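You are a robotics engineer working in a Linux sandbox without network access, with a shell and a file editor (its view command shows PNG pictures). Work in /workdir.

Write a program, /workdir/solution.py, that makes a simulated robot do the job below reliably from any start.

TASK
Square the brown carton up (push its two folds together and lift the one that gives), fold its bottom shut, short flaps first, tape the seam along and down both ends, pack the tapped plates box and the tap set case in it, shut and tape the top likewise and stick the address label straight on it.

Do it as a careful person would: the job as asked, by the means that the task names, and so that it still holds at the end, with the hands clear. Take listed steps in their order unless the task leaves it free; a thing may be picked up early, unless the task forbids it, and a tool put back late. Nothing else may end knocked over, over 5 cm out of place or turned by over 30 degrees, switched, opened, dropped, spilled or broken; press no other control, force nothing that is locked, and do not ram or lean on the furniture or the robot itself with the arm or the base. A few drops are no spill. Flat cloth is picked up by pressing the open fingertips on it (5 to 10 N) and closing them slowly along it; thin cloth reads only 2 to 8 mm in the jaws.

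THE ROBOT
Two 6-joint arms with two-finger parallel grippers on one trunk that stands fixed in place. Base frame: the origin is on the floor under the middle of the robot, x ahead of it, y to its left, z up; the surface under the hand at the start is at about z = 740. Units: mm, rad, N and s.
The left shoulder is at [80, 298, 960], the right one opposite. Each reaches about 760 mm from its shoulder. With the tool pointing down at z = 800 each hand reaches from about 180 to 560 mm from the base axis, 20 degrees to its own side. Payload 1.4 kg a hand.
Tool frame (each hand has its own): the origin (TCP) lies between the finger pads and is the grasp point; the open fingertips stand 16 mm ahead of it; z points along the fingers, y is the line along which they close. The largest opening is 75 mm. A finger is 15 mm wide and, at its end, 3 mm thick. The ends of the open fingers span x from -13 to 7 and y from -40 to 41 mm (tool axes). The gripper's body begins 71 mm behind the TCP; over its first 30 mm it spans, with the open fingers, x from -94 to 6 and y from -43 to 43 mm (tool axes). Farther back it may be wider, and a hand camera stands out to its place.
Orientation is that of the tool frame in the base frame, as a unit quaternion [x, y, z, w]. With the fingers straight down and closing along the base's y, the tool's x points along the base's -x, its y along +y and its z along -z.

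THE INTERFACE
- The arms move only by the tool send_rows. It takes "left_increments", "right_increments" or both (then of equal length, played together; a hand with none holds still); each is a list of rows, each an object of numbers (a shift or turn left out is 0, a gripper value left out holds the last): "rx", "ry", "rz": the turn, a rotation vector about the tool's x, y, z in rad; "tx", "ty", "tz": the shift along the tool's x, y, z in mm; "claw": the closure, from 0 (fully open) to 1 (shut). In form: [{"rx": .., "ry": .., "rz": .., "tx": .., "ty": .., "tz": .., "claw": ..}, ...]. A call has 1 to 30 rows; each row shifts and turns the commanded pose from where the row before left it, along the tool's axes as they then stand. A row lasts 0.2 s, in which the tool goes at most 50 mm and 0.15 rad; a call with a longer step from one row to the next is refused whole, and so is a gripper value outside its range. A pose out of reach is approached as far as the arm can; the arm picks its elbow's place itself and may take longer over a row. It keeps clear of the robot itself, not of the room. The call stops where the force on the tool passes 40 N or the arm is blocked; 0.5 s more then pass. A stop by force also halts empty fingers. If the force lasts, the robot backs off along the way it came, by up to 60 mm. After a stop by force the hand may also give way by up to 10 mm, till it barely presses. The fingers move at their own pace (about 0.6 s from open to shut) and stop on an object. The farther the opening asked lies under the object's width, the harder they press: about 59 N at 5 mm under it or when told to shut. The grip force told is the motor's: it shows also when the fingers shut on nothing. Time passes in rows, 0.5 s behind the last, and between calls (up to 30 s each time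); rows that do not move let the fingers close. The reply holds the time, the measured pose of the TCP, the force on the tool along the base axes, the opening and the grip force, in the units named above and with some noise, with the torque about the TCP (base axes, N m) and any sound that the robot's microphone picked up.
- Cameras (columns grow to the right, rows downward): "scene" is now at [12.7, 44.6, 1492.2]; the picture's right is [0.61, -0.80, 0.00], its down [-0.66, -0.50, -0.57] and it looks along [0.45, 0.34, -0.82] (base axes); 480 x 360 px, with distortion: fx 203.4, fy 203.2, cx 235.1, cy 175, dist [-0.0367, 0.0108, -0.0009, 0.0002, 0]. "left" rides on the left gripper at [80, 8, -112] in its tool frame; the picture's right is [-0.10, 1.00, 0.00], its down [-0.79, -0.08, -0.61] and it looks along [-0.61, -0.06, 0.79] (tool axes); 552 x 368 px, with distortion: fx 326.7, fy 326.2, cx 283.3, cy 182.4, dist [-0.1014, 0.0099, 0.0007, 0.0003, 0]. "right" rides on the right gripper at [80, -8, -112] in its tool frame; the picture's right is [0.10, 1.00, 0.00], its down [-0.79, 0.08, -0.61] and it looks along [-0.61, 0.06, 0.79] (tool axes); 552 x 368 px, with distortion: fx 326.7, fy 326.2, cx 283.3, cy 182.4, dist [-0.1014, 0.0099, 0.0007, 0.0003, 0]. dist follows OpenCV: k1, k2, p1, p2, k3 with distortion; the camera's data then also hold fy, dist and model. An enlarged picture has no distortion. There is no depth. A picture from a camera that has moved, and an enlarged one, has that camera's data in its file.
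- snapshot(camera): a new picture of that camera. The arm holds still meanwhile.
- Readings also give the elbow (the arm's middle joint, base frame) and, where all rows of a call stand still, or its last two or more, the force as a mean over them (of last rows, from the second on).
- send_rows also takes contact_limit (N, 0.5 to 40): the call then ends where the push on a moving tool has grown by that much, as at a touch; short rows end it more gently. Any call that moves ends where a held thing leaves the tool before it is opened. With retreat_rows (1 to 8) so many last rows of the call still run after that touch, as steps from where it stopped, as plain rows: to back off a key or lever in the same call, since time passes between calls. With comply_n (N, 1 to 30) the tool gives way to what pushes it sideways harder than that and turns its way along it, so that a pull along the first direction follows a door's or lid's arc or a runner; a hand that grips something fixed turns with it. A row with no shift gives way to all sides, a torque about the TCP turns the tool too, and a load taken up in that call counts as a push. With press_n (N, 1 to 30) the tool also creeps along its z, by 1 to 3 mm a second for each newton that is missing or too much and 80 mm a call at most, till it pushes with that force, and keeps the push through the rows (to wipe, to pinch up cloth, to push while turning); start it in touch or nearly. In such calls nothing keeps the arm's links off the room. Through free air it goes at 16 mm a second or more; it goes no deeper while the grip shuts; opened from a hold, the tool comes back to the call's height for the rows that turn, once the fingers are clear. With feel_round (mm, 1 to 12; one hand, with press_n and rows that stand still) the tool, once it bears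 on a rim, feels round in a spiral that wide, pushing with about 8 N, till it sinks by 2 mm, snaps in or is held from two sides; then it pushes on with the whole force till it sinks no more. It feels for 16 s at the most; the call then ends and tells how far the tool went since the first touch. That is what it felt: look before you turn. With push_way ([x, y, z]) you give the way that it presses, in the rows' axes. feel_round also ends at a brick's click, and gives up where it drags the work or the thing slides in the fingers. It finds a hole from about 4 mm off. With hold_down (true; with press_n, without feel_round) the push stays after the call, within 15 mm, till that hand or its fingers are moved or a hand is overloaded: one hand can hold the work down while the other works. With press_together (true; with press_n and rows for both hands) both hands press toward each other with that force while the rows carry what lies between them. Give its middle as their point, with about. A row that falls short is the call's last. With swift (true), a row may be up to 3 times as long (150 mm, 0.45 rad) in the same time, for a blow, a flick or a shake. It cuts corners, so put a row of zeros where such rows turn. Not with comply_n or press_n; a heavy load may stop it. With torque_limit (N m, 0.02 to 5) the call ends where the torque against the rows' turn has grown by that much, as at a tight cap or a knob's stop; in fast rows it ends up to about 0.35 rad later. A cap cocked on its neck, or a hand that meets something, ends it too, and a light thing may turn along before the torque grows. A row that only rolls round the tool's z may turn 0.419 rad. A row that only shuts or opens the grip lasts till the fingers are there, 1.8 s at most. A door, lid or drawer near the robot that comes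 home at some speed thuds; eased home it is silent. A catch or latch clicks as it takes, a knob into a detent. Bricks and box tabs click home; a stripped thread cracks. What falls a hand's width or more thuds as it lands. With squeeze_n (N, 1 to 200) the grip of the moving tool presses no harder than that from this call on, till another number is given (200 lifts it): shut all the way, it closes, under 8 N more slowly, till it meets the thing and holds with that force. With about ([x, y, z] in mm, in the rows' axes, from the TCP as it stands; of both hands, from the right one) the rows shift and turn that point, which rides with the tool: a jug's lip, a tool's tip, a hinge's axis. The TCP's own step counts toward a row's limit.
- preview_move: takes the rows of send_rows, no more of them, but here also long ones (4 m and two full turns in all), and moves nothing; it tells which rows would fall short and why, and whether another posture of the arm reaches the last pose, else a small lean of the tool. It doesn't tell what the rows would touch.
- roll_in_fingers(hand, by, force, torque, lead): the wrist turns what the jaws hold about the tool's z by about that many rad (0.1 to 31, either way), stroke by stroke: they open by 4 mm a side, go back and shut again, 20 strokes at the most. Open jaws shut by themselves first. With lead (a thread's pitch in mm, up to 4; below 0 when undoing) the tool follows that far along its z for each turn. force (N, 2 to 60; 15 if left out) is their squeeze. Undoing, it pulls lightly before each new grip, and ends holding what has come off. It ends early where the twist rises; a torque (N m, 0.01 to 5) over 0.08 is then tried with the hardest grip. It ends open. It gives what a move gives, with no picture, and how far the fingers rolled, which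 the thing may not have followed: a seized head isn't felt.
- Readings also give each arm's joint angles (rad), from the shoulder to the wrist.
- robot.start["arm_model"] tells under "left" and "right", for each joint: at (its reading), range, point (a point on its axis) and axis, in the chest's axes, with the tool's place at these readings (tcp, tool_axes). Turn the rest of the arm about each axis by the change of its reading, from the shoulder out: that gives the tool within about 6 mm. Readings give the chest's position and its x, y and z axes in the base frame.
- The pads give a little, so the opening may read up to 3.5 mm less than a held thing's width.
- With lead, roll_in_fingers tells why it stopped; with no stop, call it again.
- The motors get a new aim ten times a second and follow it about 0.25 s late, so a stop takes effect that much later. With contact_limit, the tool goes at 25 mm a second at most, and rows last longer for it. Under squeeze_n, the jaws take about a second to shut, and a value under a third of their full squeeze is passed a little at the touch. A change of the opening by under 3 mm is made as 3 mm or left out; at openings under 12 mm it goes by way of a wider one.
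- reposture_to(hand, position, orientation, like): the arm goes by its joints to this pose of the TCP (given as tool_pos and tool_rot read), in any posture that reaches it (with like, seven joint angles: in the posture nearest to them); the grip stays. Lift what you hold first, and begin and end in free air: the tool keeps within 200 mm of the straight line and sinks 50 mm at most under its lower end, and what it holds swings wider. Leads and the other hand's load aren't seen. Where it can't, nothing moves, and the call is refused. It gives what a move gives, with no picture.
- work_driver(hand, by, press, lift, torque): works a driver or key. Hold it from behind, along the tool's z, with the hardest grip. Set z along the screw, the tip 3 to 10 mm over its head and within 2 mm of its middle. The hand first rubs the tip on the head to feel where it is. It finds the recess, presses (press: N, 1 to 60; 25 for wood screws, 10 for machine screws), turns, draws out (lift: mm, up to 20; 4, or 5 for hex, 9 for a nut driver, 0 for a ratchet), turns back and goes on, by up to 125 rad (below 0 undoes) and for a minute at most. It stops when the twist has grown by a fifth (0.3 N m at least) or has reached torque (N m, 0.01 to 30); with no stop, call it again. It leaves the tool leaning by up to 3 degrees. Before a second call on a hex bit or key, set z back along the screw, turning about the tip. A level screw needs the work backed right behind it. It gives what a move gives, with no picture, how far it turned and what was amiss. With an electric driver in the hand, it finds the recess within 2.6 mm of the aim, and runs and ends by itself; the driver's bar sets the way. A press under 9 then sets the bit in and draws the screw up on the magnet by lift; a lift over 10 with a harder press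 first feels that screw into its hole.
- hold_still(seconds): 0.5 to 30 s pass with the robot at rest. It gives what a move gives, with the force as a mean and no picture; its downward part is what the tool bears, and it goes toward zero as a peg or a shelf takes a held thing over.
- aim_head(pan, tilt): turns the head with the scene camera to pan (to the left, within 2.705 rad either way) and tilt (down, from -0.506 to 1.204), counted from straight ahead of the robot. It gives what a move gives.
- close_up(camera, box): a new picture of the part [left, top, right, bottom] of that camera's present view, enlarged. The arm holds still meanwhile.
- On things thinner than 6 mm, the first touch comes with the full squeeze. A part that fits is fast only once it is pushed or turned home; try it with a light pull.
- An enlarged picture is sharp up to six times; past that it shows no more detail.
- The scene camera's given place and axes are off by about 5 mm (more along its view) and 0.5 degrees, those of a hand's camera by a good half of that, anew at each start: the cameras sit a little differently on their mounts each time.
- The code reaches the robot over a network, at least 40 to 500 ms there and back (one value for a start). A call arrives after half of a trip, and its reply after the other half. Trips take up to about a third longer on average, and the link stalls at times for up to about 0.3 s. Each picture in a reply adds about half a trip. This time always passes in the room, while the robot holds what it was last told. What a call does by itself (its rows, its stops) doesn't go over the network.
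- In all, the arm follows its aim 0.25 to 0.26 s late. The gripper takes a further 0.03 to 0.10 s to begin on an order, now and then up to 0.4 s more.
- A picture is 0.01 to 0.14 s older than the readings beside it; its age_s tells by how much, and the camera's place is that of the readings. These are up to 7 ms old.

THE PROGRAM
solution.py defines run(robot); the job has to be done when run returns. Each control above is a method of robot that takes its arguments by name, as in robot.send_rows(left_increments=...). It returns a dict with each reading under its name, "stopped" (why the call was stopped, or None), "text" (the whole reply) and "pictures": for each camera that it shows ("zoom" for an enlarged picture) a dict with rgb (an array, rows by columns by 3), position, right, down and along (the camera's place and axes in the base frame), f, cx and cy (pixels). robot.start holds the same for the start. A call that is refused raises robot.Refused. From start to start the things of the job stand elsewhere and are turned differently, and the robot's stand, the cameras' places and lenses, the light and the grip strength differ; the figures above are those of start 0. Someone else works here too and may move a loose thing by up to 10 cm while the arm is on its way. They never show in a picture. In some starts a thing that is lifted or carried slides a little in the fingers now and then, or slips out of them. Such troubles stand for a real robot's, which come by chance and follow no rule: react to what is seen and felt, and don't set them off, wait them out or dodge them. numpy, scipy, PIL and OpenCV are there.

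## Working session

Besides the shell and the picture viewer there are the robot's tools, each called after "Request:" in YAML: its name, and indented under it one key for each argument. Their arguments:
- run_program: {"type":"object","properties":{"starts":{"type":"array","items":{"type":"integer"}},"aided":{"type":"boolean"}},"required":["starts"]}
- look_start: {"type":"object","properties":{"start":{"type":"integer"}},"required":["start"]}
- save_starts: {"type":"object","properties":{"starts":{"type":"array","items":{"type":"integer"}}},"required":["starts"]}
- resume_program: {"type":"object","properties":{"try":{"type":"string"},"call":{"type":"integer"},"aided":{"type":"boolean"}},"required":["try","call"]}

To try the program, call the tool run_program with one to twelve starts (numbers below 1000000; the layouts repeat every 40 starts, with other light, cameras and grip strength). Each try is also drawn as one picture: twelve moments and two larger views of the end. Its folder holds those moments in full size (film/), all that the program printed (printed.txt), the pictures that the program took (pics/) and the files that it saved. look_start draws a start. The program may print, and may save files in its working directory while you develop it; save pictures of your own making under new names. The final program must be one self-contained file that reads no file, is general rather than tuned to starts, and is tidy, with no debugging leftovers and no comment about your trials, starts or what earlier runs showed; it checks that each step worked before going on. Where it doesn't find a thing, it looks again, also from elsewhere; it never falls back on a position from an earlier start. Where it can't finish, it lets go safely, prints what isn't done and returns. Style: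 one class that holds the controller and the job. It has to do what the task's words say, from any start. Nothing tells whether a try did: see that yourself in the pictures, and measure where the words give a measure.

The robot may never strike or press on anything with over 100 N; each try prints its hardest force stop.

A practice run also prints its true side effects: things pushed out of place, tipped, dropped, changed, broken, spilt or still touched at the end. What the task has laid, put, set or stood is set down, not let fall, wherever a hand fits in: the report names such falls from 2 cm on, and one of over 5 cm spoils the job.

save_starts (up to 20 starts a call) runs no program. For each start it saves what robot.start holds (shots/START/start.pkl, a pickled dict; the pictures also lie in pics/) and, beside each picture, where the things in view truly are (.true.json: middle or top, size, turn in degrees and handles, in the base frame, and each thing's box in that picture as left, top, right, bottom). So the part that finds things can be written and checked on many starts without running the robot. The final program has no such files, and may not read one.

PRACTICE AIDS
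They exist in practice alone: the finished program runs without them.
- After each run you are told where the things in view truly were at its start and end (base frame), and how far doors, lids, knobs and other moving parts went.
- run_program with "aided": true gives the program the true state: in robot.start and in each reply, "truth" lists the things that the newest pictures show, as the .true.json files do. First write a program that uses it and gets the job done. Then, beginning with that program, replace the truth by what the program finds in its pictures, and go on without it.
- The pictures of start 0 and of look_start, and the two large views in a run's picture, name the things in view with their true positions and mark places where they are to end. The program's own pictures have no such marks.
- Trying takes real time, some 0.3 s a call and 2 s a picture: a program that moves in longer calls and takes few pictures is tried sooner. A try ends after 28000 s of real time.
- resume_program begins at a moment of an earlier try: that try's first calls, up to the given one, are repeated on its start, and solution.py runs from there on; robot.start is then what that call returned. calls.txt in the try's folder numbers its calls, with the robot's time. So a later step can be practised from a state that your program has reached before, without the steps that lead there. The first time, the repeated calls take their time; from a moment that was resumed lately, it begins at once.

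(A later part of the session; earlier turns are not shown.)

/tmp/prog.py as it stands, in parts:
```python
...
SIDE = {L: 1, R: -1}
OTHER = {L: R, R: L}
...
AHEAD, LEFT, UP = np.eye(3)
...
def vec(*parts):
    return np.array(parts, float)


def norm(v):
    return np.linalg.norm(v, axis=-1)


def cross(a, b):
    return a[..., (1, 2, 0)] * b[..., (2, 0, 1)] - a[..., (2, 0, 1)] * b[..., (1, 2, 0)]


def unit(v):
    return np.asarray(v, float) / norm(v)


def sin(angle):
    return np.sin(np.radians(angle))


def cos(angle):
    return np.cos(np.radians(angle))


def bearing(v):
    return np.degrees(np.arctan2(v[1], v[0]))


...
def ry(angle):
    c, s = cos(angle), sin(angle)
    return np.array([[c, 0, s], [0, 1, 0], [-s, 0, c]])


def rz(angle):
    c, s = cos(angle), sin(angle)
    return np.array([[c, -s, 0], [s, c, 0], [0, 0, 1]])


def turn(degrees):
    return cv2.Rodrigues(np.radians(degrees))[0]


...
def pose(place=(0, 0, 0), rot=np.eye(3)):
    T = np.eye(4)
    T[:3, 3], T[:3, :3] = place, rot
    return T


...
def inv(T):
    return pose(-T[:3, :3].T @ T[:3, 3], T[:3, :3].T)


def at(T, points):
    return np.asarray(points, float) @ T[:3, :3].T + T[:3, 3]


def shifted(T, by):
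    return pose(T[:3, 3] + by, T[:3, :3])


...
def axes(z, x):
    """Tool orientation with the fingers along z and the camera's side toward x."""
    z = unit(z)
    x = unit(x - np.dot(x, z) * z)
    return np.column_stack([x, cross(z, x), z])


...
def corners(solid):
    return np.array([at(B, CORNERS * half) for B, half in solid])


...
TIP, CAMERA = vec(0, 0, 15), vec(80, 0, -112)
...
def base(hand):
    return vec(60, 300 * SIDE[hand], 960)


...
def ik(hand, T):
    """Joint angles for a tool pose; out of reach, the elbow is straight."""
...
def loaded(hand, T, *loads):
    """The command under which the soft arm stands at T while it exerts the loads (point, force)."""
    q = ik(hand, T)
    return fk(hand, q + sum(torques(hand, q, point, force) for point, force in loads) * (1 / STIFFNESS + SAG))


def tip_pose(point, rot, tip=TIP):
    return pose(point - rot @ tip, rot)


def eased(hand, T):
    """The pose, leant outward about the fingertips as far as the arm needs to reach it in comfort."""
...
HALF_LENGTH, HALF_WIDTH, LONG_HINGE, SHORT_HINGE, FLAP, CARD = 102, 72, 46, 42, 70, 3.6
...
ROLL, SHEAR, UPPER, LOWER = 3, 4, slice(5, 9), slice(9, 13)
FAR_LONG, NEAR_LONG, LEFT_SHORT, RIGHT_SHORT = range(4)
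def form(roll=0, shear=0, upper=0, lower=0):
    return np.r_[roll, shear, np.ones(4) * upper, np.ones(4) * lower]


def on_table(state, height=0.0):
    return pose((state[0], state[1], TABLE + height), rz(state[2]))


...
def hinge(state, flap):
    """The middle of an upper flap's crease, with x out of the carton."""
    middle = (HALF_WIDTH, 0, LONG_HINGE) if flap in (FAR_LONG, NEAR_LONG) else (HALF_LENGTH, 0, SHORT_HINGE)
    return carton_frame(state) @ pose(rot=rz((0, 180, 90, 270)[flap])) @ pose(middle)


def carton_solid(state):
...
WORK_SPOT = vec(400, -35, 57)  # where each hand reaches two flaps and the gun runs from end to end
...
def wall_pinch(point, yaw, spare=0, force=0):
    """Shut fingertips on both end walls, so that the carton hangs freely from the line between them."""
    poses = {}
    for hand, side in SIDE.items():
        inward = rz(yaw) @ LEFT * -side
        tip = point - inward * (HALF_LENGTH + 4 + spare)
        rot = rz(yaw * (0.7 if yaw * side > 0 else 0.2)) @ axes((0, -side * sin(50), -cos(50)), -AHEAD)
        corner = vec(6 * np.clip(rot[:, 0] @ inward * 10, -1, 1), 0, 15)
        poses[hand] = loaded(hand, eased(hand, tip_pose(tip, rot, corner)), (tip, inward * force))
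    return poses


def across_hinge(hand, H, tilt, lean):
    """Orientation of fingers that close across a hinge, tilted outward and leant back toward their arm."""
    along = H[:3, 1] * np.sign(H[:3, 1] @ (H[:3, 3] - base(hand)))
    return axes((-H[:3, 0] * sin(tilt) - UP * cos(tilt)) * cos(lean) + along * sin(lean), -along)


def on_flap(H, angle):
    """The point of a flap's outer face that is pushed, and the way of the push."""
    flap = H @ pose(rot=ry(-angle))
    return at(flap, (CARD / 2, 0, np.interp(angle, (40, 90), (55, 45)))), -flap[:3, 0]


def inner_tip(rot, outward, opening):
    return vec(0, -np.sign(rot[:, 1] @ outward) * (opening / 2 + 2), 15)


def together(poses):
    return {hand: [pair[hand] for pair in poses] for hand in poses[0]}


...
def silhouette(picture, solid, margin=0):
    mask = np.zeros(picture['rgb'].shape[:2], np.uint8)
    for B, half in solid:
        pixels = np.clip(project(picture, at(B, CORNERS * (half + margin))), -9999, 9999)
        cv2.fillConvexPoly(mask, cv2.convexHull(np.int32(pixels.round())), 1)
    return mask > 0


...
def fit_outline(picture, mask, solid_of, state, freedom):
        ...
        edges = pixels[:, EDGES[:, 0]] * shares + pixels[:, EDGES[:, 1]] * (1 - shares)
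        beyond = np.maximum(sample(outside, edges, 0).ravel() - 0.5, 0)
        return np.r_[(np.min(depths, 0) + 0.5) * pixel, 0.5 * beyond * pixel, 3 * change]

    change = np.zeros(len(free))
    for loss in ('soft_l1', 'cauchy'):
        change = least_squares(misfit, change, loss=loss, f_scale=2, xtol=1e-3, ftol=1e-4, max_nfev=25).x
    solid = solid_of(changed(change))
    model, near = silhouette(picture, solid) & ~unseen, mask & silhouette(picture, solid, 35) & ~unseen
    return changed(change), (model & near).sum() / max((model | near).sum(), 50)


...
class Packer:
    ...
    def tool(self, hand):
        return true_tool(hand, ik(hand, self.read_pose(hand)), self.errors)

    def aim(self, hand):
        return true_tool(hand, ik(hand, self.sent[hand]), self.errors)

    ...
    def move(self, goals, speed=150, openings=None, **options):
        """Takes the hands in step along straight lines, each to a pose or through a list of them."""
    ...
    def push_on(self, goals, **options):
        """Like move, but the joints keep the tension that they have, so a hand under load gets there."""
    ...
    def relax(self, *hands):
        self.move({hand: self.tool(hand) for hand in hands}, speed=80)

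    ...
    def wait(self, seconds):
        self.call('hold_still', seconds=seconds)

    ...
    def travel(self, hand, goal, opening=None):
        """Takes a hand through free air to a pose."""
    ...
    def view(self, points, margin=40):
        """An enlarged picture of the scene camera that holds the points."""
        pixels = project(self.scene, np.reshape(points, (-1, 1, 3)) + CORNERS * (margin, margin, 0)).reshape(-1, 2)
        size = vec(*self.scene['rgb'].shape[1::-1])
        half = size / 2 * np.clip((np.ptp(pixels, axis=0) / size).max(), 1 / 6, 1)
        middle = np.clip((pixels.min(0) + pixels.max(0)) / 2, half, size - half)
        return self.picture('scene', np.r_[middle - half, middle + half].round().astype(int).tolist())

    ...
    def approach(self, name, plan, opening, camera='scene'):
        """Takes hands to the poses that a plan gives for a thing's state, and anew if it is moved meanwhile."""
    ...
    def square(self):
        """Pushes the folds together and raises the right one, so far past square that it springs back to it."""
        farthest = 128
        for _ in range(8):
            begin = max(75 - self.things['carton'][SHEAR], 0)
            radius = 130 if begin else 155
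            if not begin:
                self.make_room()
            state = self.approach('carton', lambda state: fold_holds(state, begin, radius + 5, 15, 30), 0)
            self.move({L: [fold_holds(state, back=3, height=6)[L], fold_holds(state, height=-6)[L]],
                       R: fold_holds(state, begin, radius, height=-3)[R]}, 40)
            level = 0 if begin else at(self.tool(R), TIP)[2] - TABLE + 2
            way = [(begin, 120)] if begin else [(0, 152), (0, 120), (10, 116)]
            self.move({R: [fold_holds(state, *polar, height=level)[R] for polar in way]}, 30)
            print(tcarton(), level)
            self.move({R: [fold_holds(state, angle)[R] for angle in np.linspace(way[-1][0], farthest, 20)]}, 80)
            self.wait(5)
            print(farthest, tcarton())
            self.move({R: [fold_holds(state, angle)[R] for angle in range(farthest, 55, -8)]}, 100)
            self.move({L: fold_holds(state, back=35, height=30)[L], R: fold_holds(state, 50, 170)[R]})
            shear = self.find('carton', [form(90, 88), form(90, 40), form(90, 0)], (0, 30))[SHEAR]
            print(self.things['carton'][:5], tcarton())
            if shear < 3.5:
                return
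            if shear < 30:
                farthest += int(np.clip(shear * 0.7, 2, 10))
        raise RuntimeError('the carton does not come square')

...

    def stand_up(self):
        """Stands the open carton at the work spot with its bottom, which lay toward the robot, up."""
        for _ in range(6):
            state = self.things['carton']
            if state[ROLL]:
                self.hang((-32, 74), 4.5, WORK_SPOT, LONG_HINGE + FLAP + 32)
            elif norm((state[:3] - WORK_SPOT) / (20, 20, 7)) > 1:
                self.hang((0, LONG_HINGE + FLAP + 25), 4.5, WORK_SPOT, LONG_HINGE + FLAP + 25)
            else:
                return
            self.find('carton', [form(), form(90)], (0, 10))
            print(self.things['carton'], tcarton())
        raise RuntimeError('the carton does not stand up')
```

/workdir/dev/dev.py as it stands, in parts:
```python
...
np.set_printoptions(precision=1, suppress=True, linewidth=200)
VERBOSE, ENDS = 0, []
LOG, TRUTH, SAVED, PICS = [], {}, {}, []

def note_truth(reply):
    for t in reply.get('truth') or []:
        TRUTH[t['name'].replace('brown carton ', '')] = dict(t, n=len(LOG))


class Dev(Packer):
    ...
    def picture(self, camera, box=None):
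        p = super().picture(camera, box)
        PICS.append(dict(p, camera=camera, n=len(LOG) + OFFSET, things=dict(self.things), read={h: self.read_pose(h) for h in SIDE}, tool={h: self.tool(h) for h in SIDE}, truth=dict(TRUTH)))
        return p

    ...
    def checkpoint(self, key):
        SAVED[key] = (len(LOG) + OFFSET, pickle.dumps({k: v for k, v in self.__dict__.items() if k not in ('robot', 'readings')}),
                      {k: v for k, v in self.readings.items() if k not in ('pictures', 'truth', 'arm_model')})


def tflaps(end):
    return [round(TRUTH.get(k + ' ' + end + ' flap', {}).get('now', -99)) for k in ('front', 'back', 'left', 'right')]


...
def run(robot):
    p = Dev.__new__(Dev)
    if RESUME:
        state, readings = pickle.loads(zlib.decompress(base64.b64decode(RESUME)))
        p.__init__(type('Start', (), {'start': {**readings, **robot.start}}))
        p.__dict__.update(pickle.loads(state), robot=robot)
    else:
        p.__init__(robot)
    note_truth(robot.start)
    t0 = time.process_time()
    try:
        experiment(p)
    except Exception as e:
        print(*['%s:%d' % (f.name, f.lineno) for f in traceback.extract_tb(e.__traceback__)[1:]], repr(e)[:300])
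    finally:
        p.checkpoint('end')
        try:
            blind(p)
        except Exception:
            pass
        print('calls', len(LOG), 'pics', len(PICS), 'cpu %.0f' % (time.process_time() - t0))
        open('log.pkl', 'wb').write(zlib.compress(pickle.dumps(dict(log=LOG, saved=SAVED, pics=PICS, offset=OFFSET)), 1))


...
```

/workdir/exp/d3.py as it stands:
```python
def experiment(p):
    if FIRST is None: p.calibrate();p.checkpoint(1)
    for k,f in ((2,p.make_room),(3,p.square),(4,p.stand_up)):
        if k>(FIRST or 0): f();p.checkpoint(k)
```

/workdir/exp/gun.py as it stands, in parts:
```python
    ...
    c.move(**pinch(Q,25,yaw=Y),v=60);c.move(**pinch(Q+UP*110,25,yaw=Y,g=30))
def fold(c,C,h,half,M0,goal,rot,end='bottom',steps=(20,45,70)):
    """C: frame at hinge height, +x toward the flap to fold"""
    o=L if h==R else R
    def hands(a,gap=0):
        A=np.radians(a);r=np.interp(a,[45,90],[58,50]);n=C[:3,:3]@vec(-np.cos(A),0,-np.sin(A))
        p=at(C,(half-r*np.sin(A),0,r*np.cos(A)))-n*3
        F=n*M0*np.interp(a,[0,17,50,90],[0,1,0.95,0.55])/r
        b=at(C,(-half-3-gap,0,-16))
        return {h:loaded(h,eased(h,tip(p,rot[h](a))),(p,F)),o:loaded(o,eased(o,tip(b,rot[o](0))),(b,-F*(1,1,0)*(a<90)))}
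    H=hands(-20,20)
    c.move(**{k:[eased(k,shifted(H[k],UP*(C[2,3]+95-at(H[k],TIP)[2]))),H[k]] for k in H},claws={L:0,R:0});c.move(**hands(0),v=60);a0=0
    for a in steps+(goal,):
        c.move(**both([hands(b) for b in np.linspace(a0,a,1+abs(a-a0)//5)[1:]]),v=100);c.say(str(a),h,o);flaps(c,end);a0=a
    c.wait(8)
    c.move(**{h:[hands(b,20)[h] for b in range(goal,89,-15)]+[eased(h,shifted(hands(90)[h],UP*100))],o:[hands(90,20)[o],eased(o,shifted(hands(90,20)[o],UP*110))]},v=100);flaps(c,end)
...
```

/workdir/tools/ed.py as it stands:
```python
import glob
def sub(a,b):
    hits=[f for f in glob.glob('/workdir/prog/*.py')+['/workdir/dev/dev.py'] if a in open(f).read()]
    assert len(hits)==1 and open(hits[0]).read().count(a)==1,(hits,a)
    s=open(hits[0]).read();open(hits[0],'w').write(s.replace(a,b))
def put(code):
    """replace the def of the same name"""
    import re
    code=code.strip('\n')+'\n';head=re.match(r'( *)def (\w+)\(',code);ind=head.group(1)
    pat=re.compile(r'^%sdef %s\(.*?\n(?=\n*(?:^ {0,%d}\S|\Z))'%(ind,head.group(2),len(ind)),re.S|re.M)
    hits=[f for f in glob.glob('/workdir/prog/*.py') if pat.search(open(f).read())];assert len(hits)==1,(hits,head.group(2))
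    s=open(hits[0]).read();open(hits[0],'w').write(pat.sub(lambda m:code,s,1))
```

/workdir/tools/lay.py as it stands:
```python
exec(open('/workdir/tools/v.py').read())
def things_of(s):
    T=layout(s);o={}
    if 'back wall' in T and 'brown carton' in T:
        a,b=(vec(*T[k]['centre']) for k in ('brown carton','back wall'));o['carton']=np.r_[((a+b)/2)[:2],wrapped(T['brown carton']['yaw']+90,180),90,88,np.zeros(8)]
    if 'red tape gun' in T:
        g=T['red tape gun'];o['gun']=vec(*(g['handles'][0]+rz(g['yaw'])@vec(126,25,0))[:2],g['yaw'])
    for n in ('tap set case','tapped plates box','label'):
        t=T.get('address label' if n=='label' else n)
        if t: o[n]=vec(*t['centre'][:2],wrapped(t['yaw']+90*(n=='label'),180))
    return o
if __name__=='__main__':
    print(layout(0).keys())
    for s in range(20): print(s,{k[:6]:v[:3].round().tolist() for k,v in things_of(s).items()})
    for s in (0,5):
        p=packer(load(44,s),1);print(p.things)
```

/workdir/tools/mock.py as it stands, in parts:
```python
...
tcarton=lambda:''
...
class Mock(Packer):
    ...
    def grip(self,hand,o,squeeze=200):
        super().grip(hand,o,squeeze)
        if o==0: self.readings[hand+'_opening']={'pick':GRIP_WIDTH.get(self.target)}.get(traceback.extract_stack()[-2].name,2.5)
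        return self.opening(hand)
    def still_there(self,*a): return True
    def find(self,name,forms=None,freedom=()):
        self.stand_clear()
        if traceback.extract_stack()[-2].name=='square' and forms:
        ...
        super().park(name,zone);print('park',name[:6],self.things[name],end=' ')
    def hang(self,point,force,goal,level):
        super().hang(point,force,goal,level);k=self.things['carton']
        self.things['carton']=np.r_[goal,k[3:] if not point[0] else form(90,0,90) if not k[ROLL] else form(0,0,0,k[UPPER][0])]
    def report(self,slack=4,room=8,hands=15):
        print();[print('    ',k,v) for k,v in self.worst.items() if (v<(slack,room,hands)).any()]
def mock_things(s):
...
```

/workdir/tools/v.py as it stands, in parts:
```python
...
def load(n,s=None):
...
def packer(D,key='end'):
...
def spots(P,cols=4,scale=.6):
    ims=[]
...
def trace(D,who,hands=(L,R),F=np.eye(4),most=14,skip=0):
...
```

```bash
cd /workdir && python3 - <<'EOF'
exec(open('/workdir/tools/v.py').read())
D=load(48);p=packer(D,3);k=p.things['carton'];F=on_table(k);trace(D,'hang',most=5,skip=2,F=F)
for yaw,P in((7,at(F,(-32,0,74))),(57,vec(400,-35,900))):
  a,b=wall_pinch(P,yaw),wall_pinch(P,yaw,0,4.5);print([(at(b[h],TIP)-at(a[h],TIP))@rz(yaw) for h in SIDE])
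EOF
grep -v "^   " runs/014_start19/printed.txt | cut -c1-170 | sed -n '2p;4p;6p;9p'
```

```text
232 move l [-35.5 111.5  72.8] d[ 1.3 -0.4  1.2] F[1. 1. 0.] o0 r [ -26.  -115.6   72.6] d[-0.1  4.1  1.4] F[ 0.  0. -1.] o0
233 move l [-34.4 103.1  77.4] d[-0.  -3.4  3.1] F[1. 2. 1.] o0 r [ -26.5 -104.4   77.5] d[-1.   4.7  2.9] F[-1. -3.  0.] o0
234 wait l [-34.4 103.1  77.4] d[-0.  -3.4  3.1] F[ 1.  4. -0.] o0 r [ -26.5 -104.4   77.5] d[-1.   4.7  2.9] F[-2. -4. -1.] o0
235 move l [-34.1 103.2 180.2] d[-0.5 -3.6  6.6] F[ 0.  1. -0.] o0 r [ -25.3 -104.   181.2] d[-2.3  4.3  5.5] F[-1. -1. -0.] o0
236 wait l [-34.1 103.1 180.1] d[-0.5 -3.5  6.7] F[-0.  1. -0.] o0 r [ -25.3 -104.   181.2] d[-2.3  4.3  5.5] F[-1. -2. -1.] o0
[array([-0.2, -6.4,  6.4]), array([-1.2,  6.8,  6.4])]
[array([  3.7, -13.4,  13.2]), array([-2.1, 12.8,  5.8])]
#4 sq l p[373.8 101.1 821.5] e[ 0.1  4.8 -5. ] F[-0.2  5.3 -0.4] o0.0 r p[ 374.  -129.   821.3] e[ 0.5 -4.8 -5.3] F[-0.1 -3.6  0.1] o0.0
#6 up l p[373.3 100.9 852. ] e[-0.3  4.6 -6.5] F[-0.3  4.4 -1. ] o0.0 r p[ 374.5 -129.   852.3] e[ 1.  -4.8 -6.3] F[ 0.3 -3.6 -0.7] o0.0
#8 up l p[372.6 101.1 883.2] e[-1.   4.8 -7.3] F[ 0.2  3.  -1.1] o0.0 r p[ 374.4 -129.   883.7] e[ 1.  -4.8 -6.8] F[ 1.  -3.5 -1.3] o0.0
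#11 up l p[373.6 100.7 932.4] e[ 0.1  4.3 -6. ] F[-0.1  2.6 -1.2] o0.0 r p[ 374.4 -129.6  931.4] e[ 1.  -5.4 -7.1] F[-0.5 -3.2 -0.9] o0.0
```

```bash
cd /workdir && python3 - <<'EOF'
exec(open('/workdir/tools/ed.py').read())
sub("(HALF_LENGTH + 4 + spare)","(HALF_LENGTH + 1.5 + spare)")
sub("farthest = 128","farthest = 134")
sub("farthest += int(np.clip(shear * 0.7, 2, 10))","farthest += int(np.clip(shear * 0.55, 2, 10))")
sub('''def on_flap(''','''def flap_pinch(hand, H, height, out=0):
    return eased(hand, tip_pose(at(H, (out, 0, height)), across_hinge(hand, H, 0, 24)))


def on_flap(''')
put('''
    def tip_over(self, point, force, level):
        """Lifts the carton by a point (across, height) of its end walls till it has swung under that point, and
        sets it down with the point at a level."""
        def pinch(state, height=point[1], spare=0, force=0):
            return wall_pinch(at(on_table(state), (point[0], 0, height)), state[2], spare, force)

        state = self.approach('carton', lambda state: pinch(state, spare=35), 0)
        top = 10 + norm(at(inv(on_table(state)), corners(carton_solid(state)))[..., ::2] - point).max()
        self.move(pinch(state, spare=6), 80)
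        for heights in ([point[1]], np.linspace(point[1], top, 5), np.linspace(top, level - 5, 3)):
            self.move(together([pinch(state, height, 0, force) for height in heights]), 30)
            self.wait(1)
            print(' ', tcarton(), *[(at(self.aim(h), TIP) - at(self.tool(h), TIP)) @ rz(state[2]) for h in SIDE])
        self.move(pinch(state, level - 5, 30), 50)
'''.replace('tip_over','hang'))
sub("def hang(","def tip_over(")
put('''
    def stand_up(self):
        """Stands the open carton with its bottom, which lay toward the robot, up."""
        for _ in range(4):
            self.tip_over((-30, 72), 5, LONG_HINGE + FLAP + 30)
            if not self.find('carton', [form(), form(90)], (0, 10))[ROLL]:
                return
        raise RuntimeError('the carton does not stand up')

    def pinch_flap(self, hand, flap):
        for _ in range(3):
            H = hinge(self.approach('carton', lambda state: {hand: flap_pinch(hand, hinge(state, flap), 95)}, 60), flap)
            self.move({hand: flap_pinch(hand, H, 25)}, 100)
            if self.grip(hand, 0) > 1:
                return H
            self.grip(hand, 60)
            self.move({hand: flap_pinch(hand, H, 95)})
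            self.find('carton')
        raise RuntimeError("the carton's flap cannot be gripped")

    def settle(self):
        """Slides the standing carton to the work spot by a flap."""
        for _ in range(4):
            state = self.things['carton']
            print('settle', state[:5], tcarton())
            if norm((state[:3] - WORK_SPOT) / (15, 15, 5)) < 1:
                return
            self.pinch_flap(R, RIGHT_SHORT)
            hinges = [hinge(place, RIGHT_SHORT) for place in np.linspace(self.things['carton'], np.r_[WORK_SPOT, state[3:]], 8)]
            self.move({R: [flap_pinch(R, H, 33) for H in hinges] + [flap_pinch(R, hinges[-1], 25)]}, 70)
            self.grip(R, 60)
            self.move({R: flap_pinch(R, hinges[-1], 95)})
            self.things['carton'] = np.r_[WORK_SPOT, state[3:]]
            self.find('carton', freedom=(0, 10))
        raise RuntimeError('the carton does not come to the work spot')

    # Folding

    def crease_short(self):
        """Folds the right short flap so far into the carton that it springs back to level."""
        self.pinch_flap(L, LEFT_SHORT)
        H = hinge(self.things['carton'], RIGHT_SHORT)

        def push(angle, opening=60):
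            point, way = on_flap(H, angle)
            rot = across_hinge(R, H, np.interp(angle, (40, 130), (35, 0)), 24)
            return loaded(R, tip_pose(point, rot, inner_tip(rot, H[:3, 0], opening)),
                          (point, way * np.interp(angle, (0, 15, 50, 90), (0, 6, 6, 4))))

        self.travel(R, push(-25), 60)
        self.move({R: [push(angle) for angle in range(-20, 111, 5)]}, 100)
        print(tcarton())
        for angle, opening in ((125, 49), (140, 37), (152, 28)):
            self.move({R: [push(angle, opening)] * 3}, 60, {R: opening})
            print(angle, tcarton())
        self.wait(8)
        self.move({R: [push(angle) for angle in range(140, 50, -10)] + [flap_pinch(R, H, 95)]}, 80, {R: 60})
        self.relax(L)
        self.grip(L, 60)
        self.move({L: flap_pinch(L, hinge(self.things['carton'], LEFT_SHORT), 95)})
        self.things['carton'][UPPER][RIGHT_SHORT] = 92
        print(tcarton())
''')
s=open('/workdir/tools/mock.py').read()
a=s.index('    def hang(');b=s.index('    def report')
open('/workdir/tools/mock.py','w').write(s[:a]+'''    def tip_over(self,point,force,level):
        super().tip_over(point,force,level);k=self.things['carton']
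        self.things['carton']=np.r_[at(on_table(k),AHEAD*-32)[:2],k[2],form(90,0,90) if not k[ROLL] else form(0,0,0,k[UPPER][0])]
'''+s[b:])
EOF
cat > /tmp/t.py <<'EOF'
exec(open('/workdir/tools/mock.py').read())
import builtins,io,contextlib
from multiprocessing import Pool
def f(s):
    o=io.StringIO()
    with contextlib.redirect_stdout(o):
        m=Mock(mock_things(s));t=time.process_time();print(s,end=' ')
        try:
            with contextlib.redirect_stdout(io.StringIO()):
                for n in sys.argv[2:]: eval('m.'+n+'()'*('(' not in n))
        except Exception as e: print(*['%s:%d' % (f.name, f.lineno) for f in traceback.extract_tb(e.__traceback__)[1:]], repr(e)[:300])
        print('%.0fs'%(time.process_time()-t),end='');m.report(4,6,20)
    return o.getvalue()
print(''.join(Pool().map(f,eval(sys.argv[1]))))
EOF
cp /tmp/t.py tools/m.py; export OMP_NUM_THREADS=1;  python3 tools/m.py "[0,4,6,11]" square stand_up settle crease_short
sed -i 's/(4,p.stand_up))/(4,p.stand_up),(5,p.settle),(6,p.crease_short))/; s/if k>(FIRST or 0): f()/ENDS[:]=["bottom"]*(k>5)\n        if k>(FIRST or 0): f()/' exp/d3.py;  ./build -r 048_start0 3 exp/d3.py
```

```text
0 24s
     ('crease_short:1187', 'right') [-16.8  55.7 159.6]
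     ('crease_short:1188', 'right') [-19.2  56.2  91.7]
4 4s
     ('pick:1004', 'left') [ 54.3   4.7 512.5]
     ('put:1025', 'left') [ 30.5   4.7 478.9]
     ('crease_short:1187', 'right') [-16.8  55.7 159.6]
     ('crease_short:1188', 'right') [-19.2  56.2  91.7]
6 5s
     ('pick:1004', 'left') [ 39.7   5.4 448. ]
     ('put:1025', 'left') [ 28.2   5.4 437.2]
     ('crease_short:1187', 'right') [-16.8  55.7 159.6]
     ('crease_short:1188', 'right') [-19.2  56.2  91.7]
11 5s
     ('crease_short:1187', 'right') [-16.8  55.7 159.6]
     ('crease_short:1188', 'right') [-19.2  56.2  91.7]

resume 048_start0 228
```

```bash
cd /workdir && python3 - <<'EOF'
exec(open('/workdir/tools/ed.py').read())
put('''
def eased(hand, T, tip=TIP):
    """The pose, leant outward about a fingertip as far as the arm needs to reach it in comfort."""
    point = at(T, tip)
    side = unit(cross(point - base(hand), UP))
    for lean in range(60):
        leant = tip_pose(point, turn(side * lean) @ T[:3, :3], tip)
        q = ik(hand, leant)
        if q[2] > 0.7 and q[3] < 1.42:
            break
    return leant
''')
put('''
def on_flap(hand, H, angle, opening=60, lean=24, force=0):
    """The inner one of two open fingers on a flap's outer face."""
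    flap = H @ pose(rot=ry(-angle))
    point = at(flap, (CARD / 2, 0, np.interp(angle, (40, 90), (55, 45))))
    rot = across_hinge(hand, H, np.interp(angle, (0, 40, 90, 130), (0, 25, 15, 0)), lean)
    tip = inner_tip(rot, H, opening)
    return loaded(hand, eased(hand, tip_pose(point, rot, tip), tip), (point, -flap[:3, 0] * force))
''')
put('''
def inner_tip(rot, H, opening):
    return vec(0, -np.sign(rot[:3, 1] @ H[:3, 0]) * (opening / 2 + 2), 15)
''')
put('''
    def crease_short(self):
        """Folds the right short flap so far into the carton that it springs back to level."""
        held = self.pinch_flap(L, LEFT_SHORT)
        H = hinge(self.things['carton'], RIGHT_SHORT)
        self.travel(R, on_flap(R, H, -25), 60)
        self.move({R: [on_flap(R, H, angle, force=np.interp(angle, (0, 15, 50, 90), (0, 6, 6, 4)))
                       for angle in range(-20, 111, 5)]}, 100)
        print(tcarton())
        for angle, opening in ((125, 49), (140, 37), (150, 28)):
            self.move({R: [on_flap(R, H, angle, opening, force=4)] * 3}, 60, {R: opening})
            print(angle, tcarton())
        self.wait(8)
        self.move({R: [on_flap(R, H, angle) for angle in range(140, 50, -10)] + [flap_pinch(R, H, 95)]}, 80, {R: 60})
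        self.relax(L)
        self.grip(L, 60)
        self.move({L: flap_pinch(L, held, 95)})
        self.things['carton'][UPPER][RIGHT_SHORT] = 92
        print(tcarton())

    def fold_long(self, hand, H, lean):
        """Folds a long flap down in strokes while the other hand holds the carton where it is."""
        other, angle = OTHER[hand], 5
        hold = self.tool(other)
        for _ in range(16):
            self.push_on({hand: on_flap(hand, H, angle, lean=lean), other: hold}, speed=100)
            drift = (at(self.tool(other), TIP) - at(hold, TIP)) * (1, 1, 0)
            tip = at(inv(H), at(self.tool(hand), inner_tip(self.tool(hand), H, 60)) - drift)
            reached = bearing((tip[2], -tip[0])) + 2
            print('%.0f/%.0f' % (angle, reached), tflaps(ENDS[0]), end=' ')
            if reached > 85:
                return
            angle = np.clip(reached + 22, angle, 90)
        raise RuntimeError('a long flap does not go down')

    def fold_rest(self):
        """Sweeps the left short flap down and folds the long ones over it."""
        def sweep(state, angle, inner=20, opening=70, force=0):
            flap = hinge(state, LEFT_SHORT) @ pose(-LEFT * inner, ry(-angle))
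            point = at(flap, (CARD / 2, 0, 50))
            T = tip_pose(point, rz(state[2]) @ axes((0, -sin(8), -cos(8)), LEFT), (0, -opening / 2, 15))
            return loaded(L, T, (point, -flap[:3, 0] * force))

        def stop(state, out):
            H = hinge(state, RIGHT_SHORT)
            return eased(R, tip_pose(at(H, (out, 20, -10)), across_hinge(R, H, 30, 24)))

        self.find('carton')
        state = self.approach('carton', lambda state: {L: sweep(state, -55), R: stop(state, 25)}, 70)
        self.move({R: [stop(state, 25)] * 4 + [stop(state, 3)], L: sweep(state, -25)}, 60, {R: 0})
        self.move({L: [sweep(state, angle, force=np.interp(angle, (-20, 0, 50, 90), (0, 5, 5, 4)))
                       for angle in range(-20, 96, 5)]}, 80)
        print(tcarton())
        self.move({L: [sweep(state, 95, 31, 44, 4)] * 4, R: stop(state, 30)}, 60, {L: 44})
        print(tcarton())
        state[UPPER][LEFT_SHORT] = 92
        near, far = (shifted(hinge(state, flap), rz(state[2]) @ LEFT * 30) for flap in (NEAR_LONG, FAR_LONG))
        self.travel(R, on_flap(R, near, -25, lean=0), 60)
        self.fold_long(R, near, 0)
        print(tcarton())
        self.view(corners(carton_solid(state)))
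        self.relax(L)
        self.move({L: [flap_pinch(L, far, 90), flap_pinch(L, far, 90, 55), on_flap(L, far, -15, lean=30)]}, 100, {L: 60})
        self.fold_long(L, far, 30)
        print(tcarton())
        self.wait(8)
        self.move({L: [on_flap(L, far, angle, lean=30) for angle in range(85, 0, -10)],
                   R: [on_flap(R, near, angle, lean=0) for angle in range(85, 0, -10)]})
        state[UPPER][:2] = 53
        print(self.find('carton', freedom=(0, 10, 20, 20)), tcarton())
''')
EOF
export OMP_NUM_THREADS=1; sed -i "s/^tcarton=.*/tcarton=lambda:'';tflaps=lambda e:'';ENDS=[0]/" tools/mock.py; sed -i "s/    def still_there/    def view(self,*a): pass\n    def still_there/" tools/mock.py; python3 tools/m.py "[11]" square stand_up settle crease_short fold_rest
sed -i 's/(6,p.crease_short))/(6,p.crease_short),(7,p.fold_rest))/' exp/d3.py;  ./build -r 048_start0 3 exp/d3.py
```

```text
11 5s
     ('crease_short:1184', 'right') [ 4.  78.7 91. ]
     ('fold_rest:1240', 'left') [23.3 98.3 17.6]

resume 048_start0 228
```

Request:
resume_program:
  try: "048_start0"
  call: 228
  aided: true

```text
start 0: the program ran to its end; ended at 554 s after 65 calls; force stops 1, the hardest at 46 N; side effects: none; picture: runs/049_start0/film.png
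truly, at the start (base frame, mm): brown carton middle [467.0, 84.0, 742.0], turned -106.0 degrees; tapped plates box middle [304.0, 335.0, 762.0], turned 59.0 degrees; brown carton inside top [429.0, 95.0, 813.0], turned -106.0 degrees; tap set case middle [484.0, 260.0, 754.0], turned 171.0 degrees; address label middle [638.0, 216.0, 815.0], turned -59.0 degrees; brown carton back bottom flap middle [350.0, -28.0, 751.0], turned to 0.0 degrees (shut 90.0, open 0.0); brown carton back wall middle [429.0, -51.0, 751.0], turned to 178.0 degrees (shut 90.0, open 0.0); brown carton front bottom flap middle [389.0, 106.0, 742.0], turned to 0.0 degrees (shut 90.0, open 0.0); brown carton left bottom flap middle [401.0, 134.0, 748.0], turned to 0.0 degrees (shut 90.0, open 0.0); brown carton back top flap middle [507.0, -73.0, 751.0], turned to 0.0 degrees (shut 90.0, open 0.0); brown carton left wall middle [475.0, 113.0, 748.0], turned to 2.0 degrees (shut 90.0, open 0.0); thick washer middle [213.0, 501.0, 774.0], turned 0.0 degrees; brown carton front top flap middle [545.0, 61.0, 742.0], turned to 0.0 degrees (shut 90.0, open 0.0); brown carton left top flap middle [550.0, 92.0, 748.0], turned to 0.0 degrees (shut 90.0, open 0.0); jig parts board middle [183.0, 615.0, 759.0], turned 0.0 degrees; label feeder middle [660.0, 229.0, 777.0], turned -59.0 degrees
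truly, at the end (base frame, mm): brown carton middle [479.0, -86.0, 856.0], turned -38.0 degrees; tapped plates box middle [304.0, 335.0, 762.0], turned 59.0 degrees; brown carton inside top [523.0, -30.0, 896.0], turned -38.0 degrees; tap set case middle [405.0, 461.0, 754.0], turned -180.0 degrees
truly, parts that move: brown carton back bottom flap turns from 90 (shut) to 0 (open) degrees: 0 at the start, 0 to 2.5 on the way, 1.1 at the end; brown carton back wall turns from 90 (shut) to 0 (open) degrees: 178 at the start, 45 to 178 on the way, 92.8 at the end; brown carton front bottom flap turns from 90 (shut) to 0 (open) degrees: 0 at the start, 0 to 6.4 on the way, 1.4 at the end; brown carton left bottom flap turns from 90 (shut) to 0 (open) degrees: 0 at the start, -1.8 to 45.5 on the way, 22.7 at the end; brown carton back top flap turns from 90 (shut) to 0 (open) degrees: 0 at the start, -0.4 to 20.4 on the way, 6.8 at the end; brown carton left wall turns from 90 (shut) to 0 (open) degrees: 2 at the start, 2 to 135 on the way, 87.2 at the end; brown carton front top flap turns from 90 (shut) to 0 (open) degrees: 0 at the start, -19.7 to 0.9 on the way, -5.4 at the end; brown carton left top flap turns from 90 (shut) to 0 (open) degrees: 0 at the start, 0 to 3.1 on the way, 1.3 at the end
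   [ 0.8 -6.   4.7] [-1.4  7.1  4.3]
   [ 0.5 -6.1  8.9] [-2.8  7.8  9. ]
   [ 0.2 -6.3  5.4] [-1.9  8.1  5.4]
settle [382.3  49.4   7.    0.   -1. ] [389.   48.5 856. ] yaw 7 tilt 90 wall [89.0]  STALE
settle [408.5 -41.7  59.6   0.    3.2] [409. -40. 856.] yaw 58 tilt 90 wall []  STALE
  there? carton scene True [-1.3  0.6 -0.8] 0.80 pic 7
[416.  -40.  856.5] yaw 60 tilt 90 wall [89.8] [1, 0, 0, 119]
125 [418.5 -42.  856.5] yaw 60 tilt 90 wall [89.7] [1, 0, 0, 135]
140 [421.  -43.  856.5] yaw 60 tilt 90 wall [89.6] [1, 0, -1, 149]
150 [423.5 -44.5 856.5] yaw 60 tilt 90 wall [89.5] [1, 0, -2, 154]
[420.5 -41.5 856. ] yaw 60 tilt 90 wall [89.4] [1, 0, -1, 93]
  there? carton scene True [-4.9  6.  -0.7] 0.90 pic 10
[435. -44. 856.] yaw 66 tilt 90 wall [91.9] [1, 0, 46, 93]
[442.5 -46.5 856. ] yaw 65 tilt 90 wall [91.3] [1, 2, 45, 93]
5/0 [4, 1, 42, 93] 22/8 [6, 1, 43, 93] 30/11 [6, 1, 43, 93] 33/14 [6, 1, 43, 93] 36/17 [6, 1, 43, 93] 39/20 [6, 1, 43, 93] 42/23 [6, 1, 43, 93]   #288 ['fold_long', 'push_on', 'move'] stopped in row 1 (right hand): the force on the tool passed its limit at 46 N (the readings are from after the []
experiment:1372 fold_rest:1236 fold_long:1203 push_on:758 move:749 play:737 RuntimeError('stopped in row 1 (right hand): the force on the tool passed its limit at 46 N (the readings are from after the stop); the commanded pose is now the measured one')
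calls 65 pics 13 cpu 4
```

```bash
cd /workdir && python3 - <<'EOF'
exec(open('/workdir/tools/v.py').read())
D=load(49);P=D['pics'];k=P[10]['things']['carton'];print(k[:5]);F=on_table(k,158);trace(D,'fold_rest',most=4,skip=3,F=F)
spots([P[i] for i in (2,6,7,9,10,11)],3,.8)
EOF
```

```text
[416.6 -43.1  61.1   0.    3.2]
274 travel l [ 54.6 143.9  26.4] d[0.4 0.1 0.8] F[0. 0. 1.] o70 r [-463.7  -80.2   94.7] d[-0.6  0.7  0.5] F[-0. -0.  0.] o60
275 travel l [ 54.7 144.   26.6] d[0.3 0.1 0.6] F[0. 1. 0.] o70 r [  20.9 -131.2   -7.1] d[-0.9  4.2 -2.8] F[ 0. -5.  6.] o70
277 move l [ 54.6 126.2  44.1] d[ 0.4 -1.4  0.5] F[ 0. -1. -1.] o70 r [  25.  -105.8    0.4] d[ -5.1   0.8 -10.4] F[-1. -2. 10.] o0
278 move l [54.4 97.3 -0. ] d[  3.3 -42.1  -7. ] F[ 0. 11.  8.] o70 r [  30.  -110.9    0.8] d[-10.1   5.9 -10.8] F[-2. -3. 10.] o0
```

View /workdir/view/a.png

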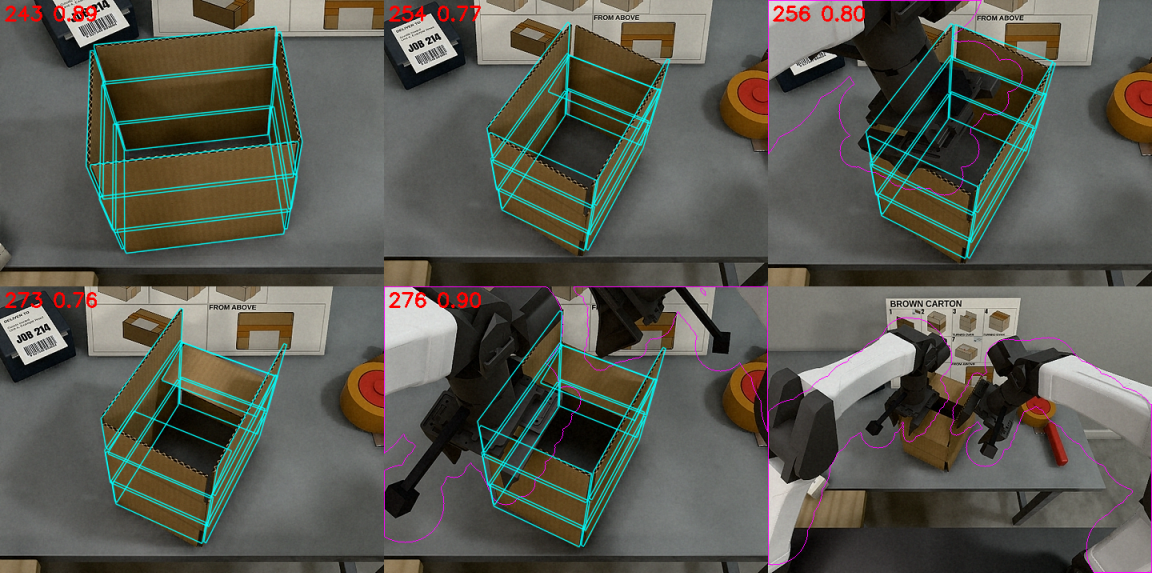

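```bash
cd /workdir && python3 - <<'EOF'
exec(open('/workdir/tools/ed.py').read())
sub("    model, near = silhouette(picture, solid) & ~unseen, mask & silhouette(picture, solid, 35) & ~unseen\n",
"    model = binary_fill_holes(silhouette(picture, solid) & ~picture['hidden']) & ~unseen\n    near = mask & silhouette(picture, solid, 35) & ~unseen\n")
put('''
def on_flap(hand, H, angle, opening=60, lean=24, force=0):
    """The inner one of two open fingers on a flap's outer face."""
    point, way = flap_point(H, angle)
    rot = across_hinge(hand, H, np.interp(angle, (0, 40, 90, 130), (0, 22, 15, 0)), lean)
    tip = vec(0, -np.sign(rot[:, 1] @ H[:3, 0]) * (opening / 2 + 2), 15)
    return loaded(hand, eased(hand, tip_pose(point, rot, tip), tip), (point, way * force))
''')
put('''
def inner_tip(H, angle, opening):
    """The left hand astride the far long flap, with its inner finger on the short flap of a hinge."""
    rot = H[:3, :3] @ axes((-sin(8), 0, -cos(8)), AHEAD)
    return tip_pose(flap_point(H, angle)[0], rot, (-3, -opening / 2, 15))
''')
sub("def inner_tip(","def astride(")
sub("def on_flap(",'''def flap_point(H, angle):
    """The point of a flap's outer face that is pushed, and the way of the push."""
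    flap = H @ pose(rot=ry(-angle))
    return at(flap, (CARD / 2, 0, np.interp(angle, (40, 90), (55, 45)))), -flap[:3, 0]


def on_flap(''')
put('''
    def fold_long(self, hand, H, push, goal=90):
        """Folds a flap down in strokes, by the poses that push gives for its angles, while the other hand
        keeps the carton where it is."""
        other, angle = OTHER[hand], 5
        hold, tip = self.tool(other), at(inv(push(0)), flap_point(H, 0)[0])
        for _ in range(14):
            self.push_on({hand: push(angle), other: hold}, speed=100)
            drift = (at(self.tool(other), TIP) - at(hold, TIP)) * (1, 1, 0)
            out, _, up = at(inv(H), at(self.tool(hand), tip) - drift)
            reached = bearing((up, -out)) + 2
            print('%.0f/%.0f r%.0f' % (angle, reached, np.hypot(out, up)), tflaps(ENDS[0])[:3], end=' ')
            if reached > goal - 5:
                return
            angle = np.clip(reached + 22, angle, goal)
        raise RuntimeError('a flap does not go down')
''')
sub("def fold_long(","def fold(")
put('''
    def fold_rest(self):
        """Sweeps the left short flap down and folds the long ones over it."""
        self.find('carton')
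        self.pinch_flap(R, NEAR_LONG)
        state = self.things['carton']
        short = hinge(state, LEFT_SHORT) @ pose(LEFT * -22)
        near, far = (shifted(hinge(state, flap), rz(state[2]) @ LEFT * 30) for flap in (NEAR_LONG, FAR_LONG))
        self.travel(L, astride(short @ pose(AHEAD * 60), 0, 70), 70)
        self.move({L: astride(short, -20, 70)}, 80)
        self.fold(L, short, lambda angle: astride(short, angle, 70), 97)
        print(tcarton())
        self.push_on({L: [astride(short @ pose(LEFT * -9), 95, 44)] * 4}, openings={L: 44})
        self.relax(R)
        self.grip(R, 50)
        print(tcarton())
        self.move({R: self.behind(R, near, 0)}, 100, {R: 60})
        self.fold(R, near, lambda angle: on_flap(R, near, angle, lean=0))
        print(tcarton())
        self.relax(L)
        self.move({L: self.behind(L, far, 30)}, 100, {L: 60})
        self.fold(L, far, lambda angle: on_flap(L, far, angle, lean=30))
        print(tcarton())
        self.wait(8)
        self.move({L: [on_flap(L, far, angle, lean=30) for angle in range(85, 0, -10)],
                   R: [on_flap(R, near, angle, lean=0) for angle in range(85, 0, -10)]})
        state[UPPER] = 53, 53, 90, 90
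        print(self.find('carton', freedom=(0, 10, 20, 20)), tcarton())
''')
sub("self.behind(R","behind_flap(R");sub("self.behind(L","behind_flap(L")
sub("def astride(",'''def behind_flap(hand, H, lean):
    """The way of open fingers from astride a standing flap to its outer face."""
    return [flap_pinch(hand, H, 85), flap_pinch(hand, H, 85, 50), on_flap(hand, H, -15, lean=lean)]


def astride(''')
sub("VERBOSE, ENDS = 0, []","VERBOSE, ENDS = 0, []\nKEEP = {}")
sub("""pickle.dumps({k: v for k, v in self.__dict__.items() if k not in ('robot', 'readings')}),""","""pickle.dumps(dict({k: v for k, v in self.__dict__.items() if k not in ('robot', 'readings')}, truth={k: dict(v, n=-1) for k, v in TRUTH.items()})),""")
sub("    note_truth(robot.start)\n","    TRUTH.update(p.__dict__.pop('truth', {}))\n    note_truth(robot.start)\n")
EOF
python3 - <<'EOF'
exec(open('/workdir/tools/v.py').read())
D=load(49)
for i in (7,12,20,26,40,45):
    print(i,D['log'][i]['who'][-2:],{t['name'][13:]:t['now'] for t in D['log'][i].get('truth') or [] if 'top flap' in t['name']})
EOF
export OMP_NUM_THREADS=1; python3 tools/m.py "[11]" square stand_up settle crease_short fold_rest; ./build -r 049_start0 6 exp/d3.py
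```

```text
7 ['tip_over', 'wait'] {'right top flap': -0.0, 'left top flap': 1.4, 'back top flap': -0.4}
12 ['stand_clear', 'travel'] {'left top flap': 1.4}
20 ['settle', 'move'] {'right top flap': -0.0, 'front top flap': 0.9, 'back top flap': -0.4}
26 ['approach', 'travel'] {'left top flap': 1.4, 'back top flap': -0.4, 'front top flap': 0.9, 'right top flap': -0.0}
40 ['stand_clear', 'travel'] {'right top flap': -0.0, 'front top flap': 0.6, 'back top flap': 0.4}
45 ['approach', 'travel'] {'left top flap': 1.3, 'back top flap': 0.4, 'front top flap': 0.6, 'right top flap': -0.0}
11 5s
     ('fold_rest:1235', 'left') [ 19.6 101.7  19.4]
     ('fold:1217', 'left') [15.6 98.1 10.6]
     ('fold:1217', 'right') [ 14.6 103.4  10.6]
     ('fold_rest:1238', 'left') [24.3 98.1  8.8]
     ('fold_rest:1239', 'right') [ 25.3 103.4   8.8]
     ('fold_rest:1240', 'right') [ 25.3 103.4   8.8]
     ('fold_rest:1242', 'right') [ 9.9 94.8 -5.5]
     ('fold_rest:1245', 'left') [24.3 98.1 19.4]
     ('fold_rest:1246', 'left') [ 24.8 100.2  18.7]

resume 049_start0 268
```

```bash
cd /workdir && python3 - <<'EOF'
exec(open('/workdir/tools/ed.py').read())
put('''
def flap_pinch(hand, H, height, out=0):
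    """Fingers astride a standing flap, or tilted outward where they are above it."""
    tilt = np.interp(height, (25, 85), (0, 10))
    return eased(hand, tip_pose(at(H, (out, 0, height)), across_hinge(hand, H, tilt, 24)))
''')
sub("pose(LEFT * -22)","pose(LEFT * -28)")
sub("astride(short @ pose(LEFT * -9), 95, 44)] * 4}, openings={L: 44}","astride(short @ pose(LEFT * -12), 95, 36)] * 4}, openings={L: 36}")
sub("self.grip(R, 50)","self.grip(R, 30)")
sub("        self.move({R: behind_flap(R, near, 0)}, 100, {R: 60})\n","        self.move({R: behind_flap(R, near, 0)}, 100)\n        self.grip(R, 60)\n")
EOF
export OMP_NUM_THREADS=1; python3 tools/m.py "[11]" square stand_up settle crease_short fold_rest; ./build -r 049_start0 6 exp/d3.py
```

```text
11 4s
     ('fold:1219', 'left') [15.7 98.2 17. ]
     ('fold:1219', 'right') [ 14.6 103.4  17. ]
     ('fold_rest:1240', 'left') [24.4 98.2 14.1]
     ('fold_rest:1241', 'right') [ 25.3 103.4  14.1]
     ('fold_rest:1242', 'right') [ 25.3 103.4  14.1]
     ('fold_rest:1244', 'right') [12.6 97.4 14.9]

resume 049_start0 268
```

Request:
resume_program:
  try: "049_start0"
  call: 268
  aided: true

```text
start 0: the program ran to its end; ended at 528 s after 16 calls; force stops 0; side effects: carton front bottom is still touched; picture: runs/050_start0/film.png
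truly, at the start (base frame, mm): brown carton middle [467.0, 84.0, 742.0], turned -106.0 degrees; tapped plates box middle [304.0, 335.0, 762.0], turned 59.0 degrees; brown carton inside top [429.0, 95.0, 813.0], turned -106.0 degrees; tap set case middle [484.0, 260.0, 754.0], turned 171.0 degrees; address label middle [638.0, 216.0, 815.0], turned -59.0 degrees; brown carton back bottom flap middle [350.0, -28.0, 751.0], turned to 0.0 degrees (shut 90.0, open 0.0); brown carton back wall middle [429.0, -51.0, 751.0], turned to 178.0 degrees (shut 90.0, open 0.0); brown carton front bottom flap middle [389.0, 106.0, 742.0], turned to 0.0 degrees (shut 90.0, open 0.0); brown carton left bottom flap middle [401.0, 134.0, 748.0], turned to 0.0 degrees (shut 90.0, open 0.0); brown carton back top flap middle [507.0, -73.0, 751.0], turned to 0.0 degrees (shut 90.0, open 0.0); brown carton left wall middle [475.0, 113.0, 748.0], turned to 2.0 degrees (shut 90.0, open 0.0); thick washer middle [213.0, 501.0, 774.0], turned 0.0 degrees; brown carton front top flap middle [545.0, 61.0, 742.0], turned to 0.0 degrees (shut 90.0, open 0.0); brown carton left top flap middle [550.0, 92.0, 748.0], turned to 0.0 degrees (shut 90.0, open 0.0); jig parts board middle [183.0, 615.0, 759.0], turned 0.0 degrees; label feeder middle [660.0, 229.0, 777.0], turned -59.0 degrees
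truly, at the end (base frame, mm): brown carton middle [321.0, -533.0, 1616.0], turned 137.0 degrees; tapped plates box middle [304.0, 335.0, 762.0], turned 59.0 degrees; brown carton inside top [344.0, -457.0, 1596.0], turned 137.0 degrees; tap set case middle [405.0, 461.0, 754.0], turned -180.0 degrees; brown carton front bottom flap middle [269.0, -486.0, 1575.0], turned to 0.0 degrees (shut 90.0, open 0.0); brown carton right bottom flap middle [320.0, -436.0, 1650.0], turned to 92.5 degrees (shut 90.0, open 0.0); brown carton left bottom flap middle [359.0, -472.0, 1486.0], turned to -0.8 degrees (shut 90.0, open 0.0); brown carton back bottom flap middle [369.0, -382.0, 1569.0], turned to 0.2 degrees (shut 90.0, open 0.0); brown carton right wall middle [333.0, -446.0, 1701.0], turned to 92.6 degrees (shut 90.0, open 0.0); brown carton left wall middle [408.0, -517.0, 1525.0], turned to 92.6 degrees (shut 90.0, open 0.0); brown carton front top flap middle [373.0, -580.0, 1657.0], turned to 0.5 degrees (shut 90.0, open 0.0); brown carton back wall middle [421.0, -430.0, 1610.0], turned to 87.4 degrees (shut 90.0, open 0.0); brown carton right top flap middle [382.0, -492.0, 1740.0], turned to -0.0 degrees (shut 90.0, open 0.0); brown carton left top flap middle [457.0, -562.0, 1565.0], turned to 1.3 degrees (shut 90.0, open 0.0); brown carton back top flap middle [472.0, -478.0, 1651.0], turned to 0.4 degrees (shut 90.0, open 0.0)
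truly, parts that move: brown carton back bottom flap turns from 90 (shut) to 0 (open) degrees: 0 at the start, 0 to 0.2 on the way, 0.2 at the end; brown carton back wall turns from 90 (shut) to 0 (open) degrees: 178 at the start, 87.4 to 178 on the way, 87.4 at the end; brown carton front bottom flap turns from 90 (shut) to 0 (open) degrees: 0 at the start, 0 to 1.1 on the way, 0 at the end; brown carton left bottom flap turns from 90 (shut) to 0 (open) degrees: 0 at the start, -1.8 to 0.4 on the way, -0.8 at the end; brown carton back top flap turns from 90 (shut) to 0 (open) degrees: 0 at the start, -0.4 to 0.4 on the way, 0.4 at the end; brown carton left wall turns from 90 (shut) to 0 (open) degrees: 2 at the start, 2 to 92.6 on the way, 92.6 at the end; brown carton front top flap turns from 90 (shut) to 0 (open) degrees: 0 at the start, 0 to 0.6 on the way, 0.5 at the end; brown carton left top flap turns from 90 (shut) to 0 (open) degrees: 0 at the start, 0 to 1.3 on the way, 1.3 at the end
  there? carton scene True [-0.2 -0.6 -0.9] 0.84 pic 2
  #279 ['experiment', 'fold_rest', 'move']  ['left hand out of reach, approached as far as the arm can: row 2 (row 2: the arm would meet the other arm; short by 4.0 mm and 0.0 rad)']
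experiment:1383 fold_rest:1237 move:764 play:752 RuntimeError('a pose was out of reach')
calls 16 pics 5 cpu 2
```

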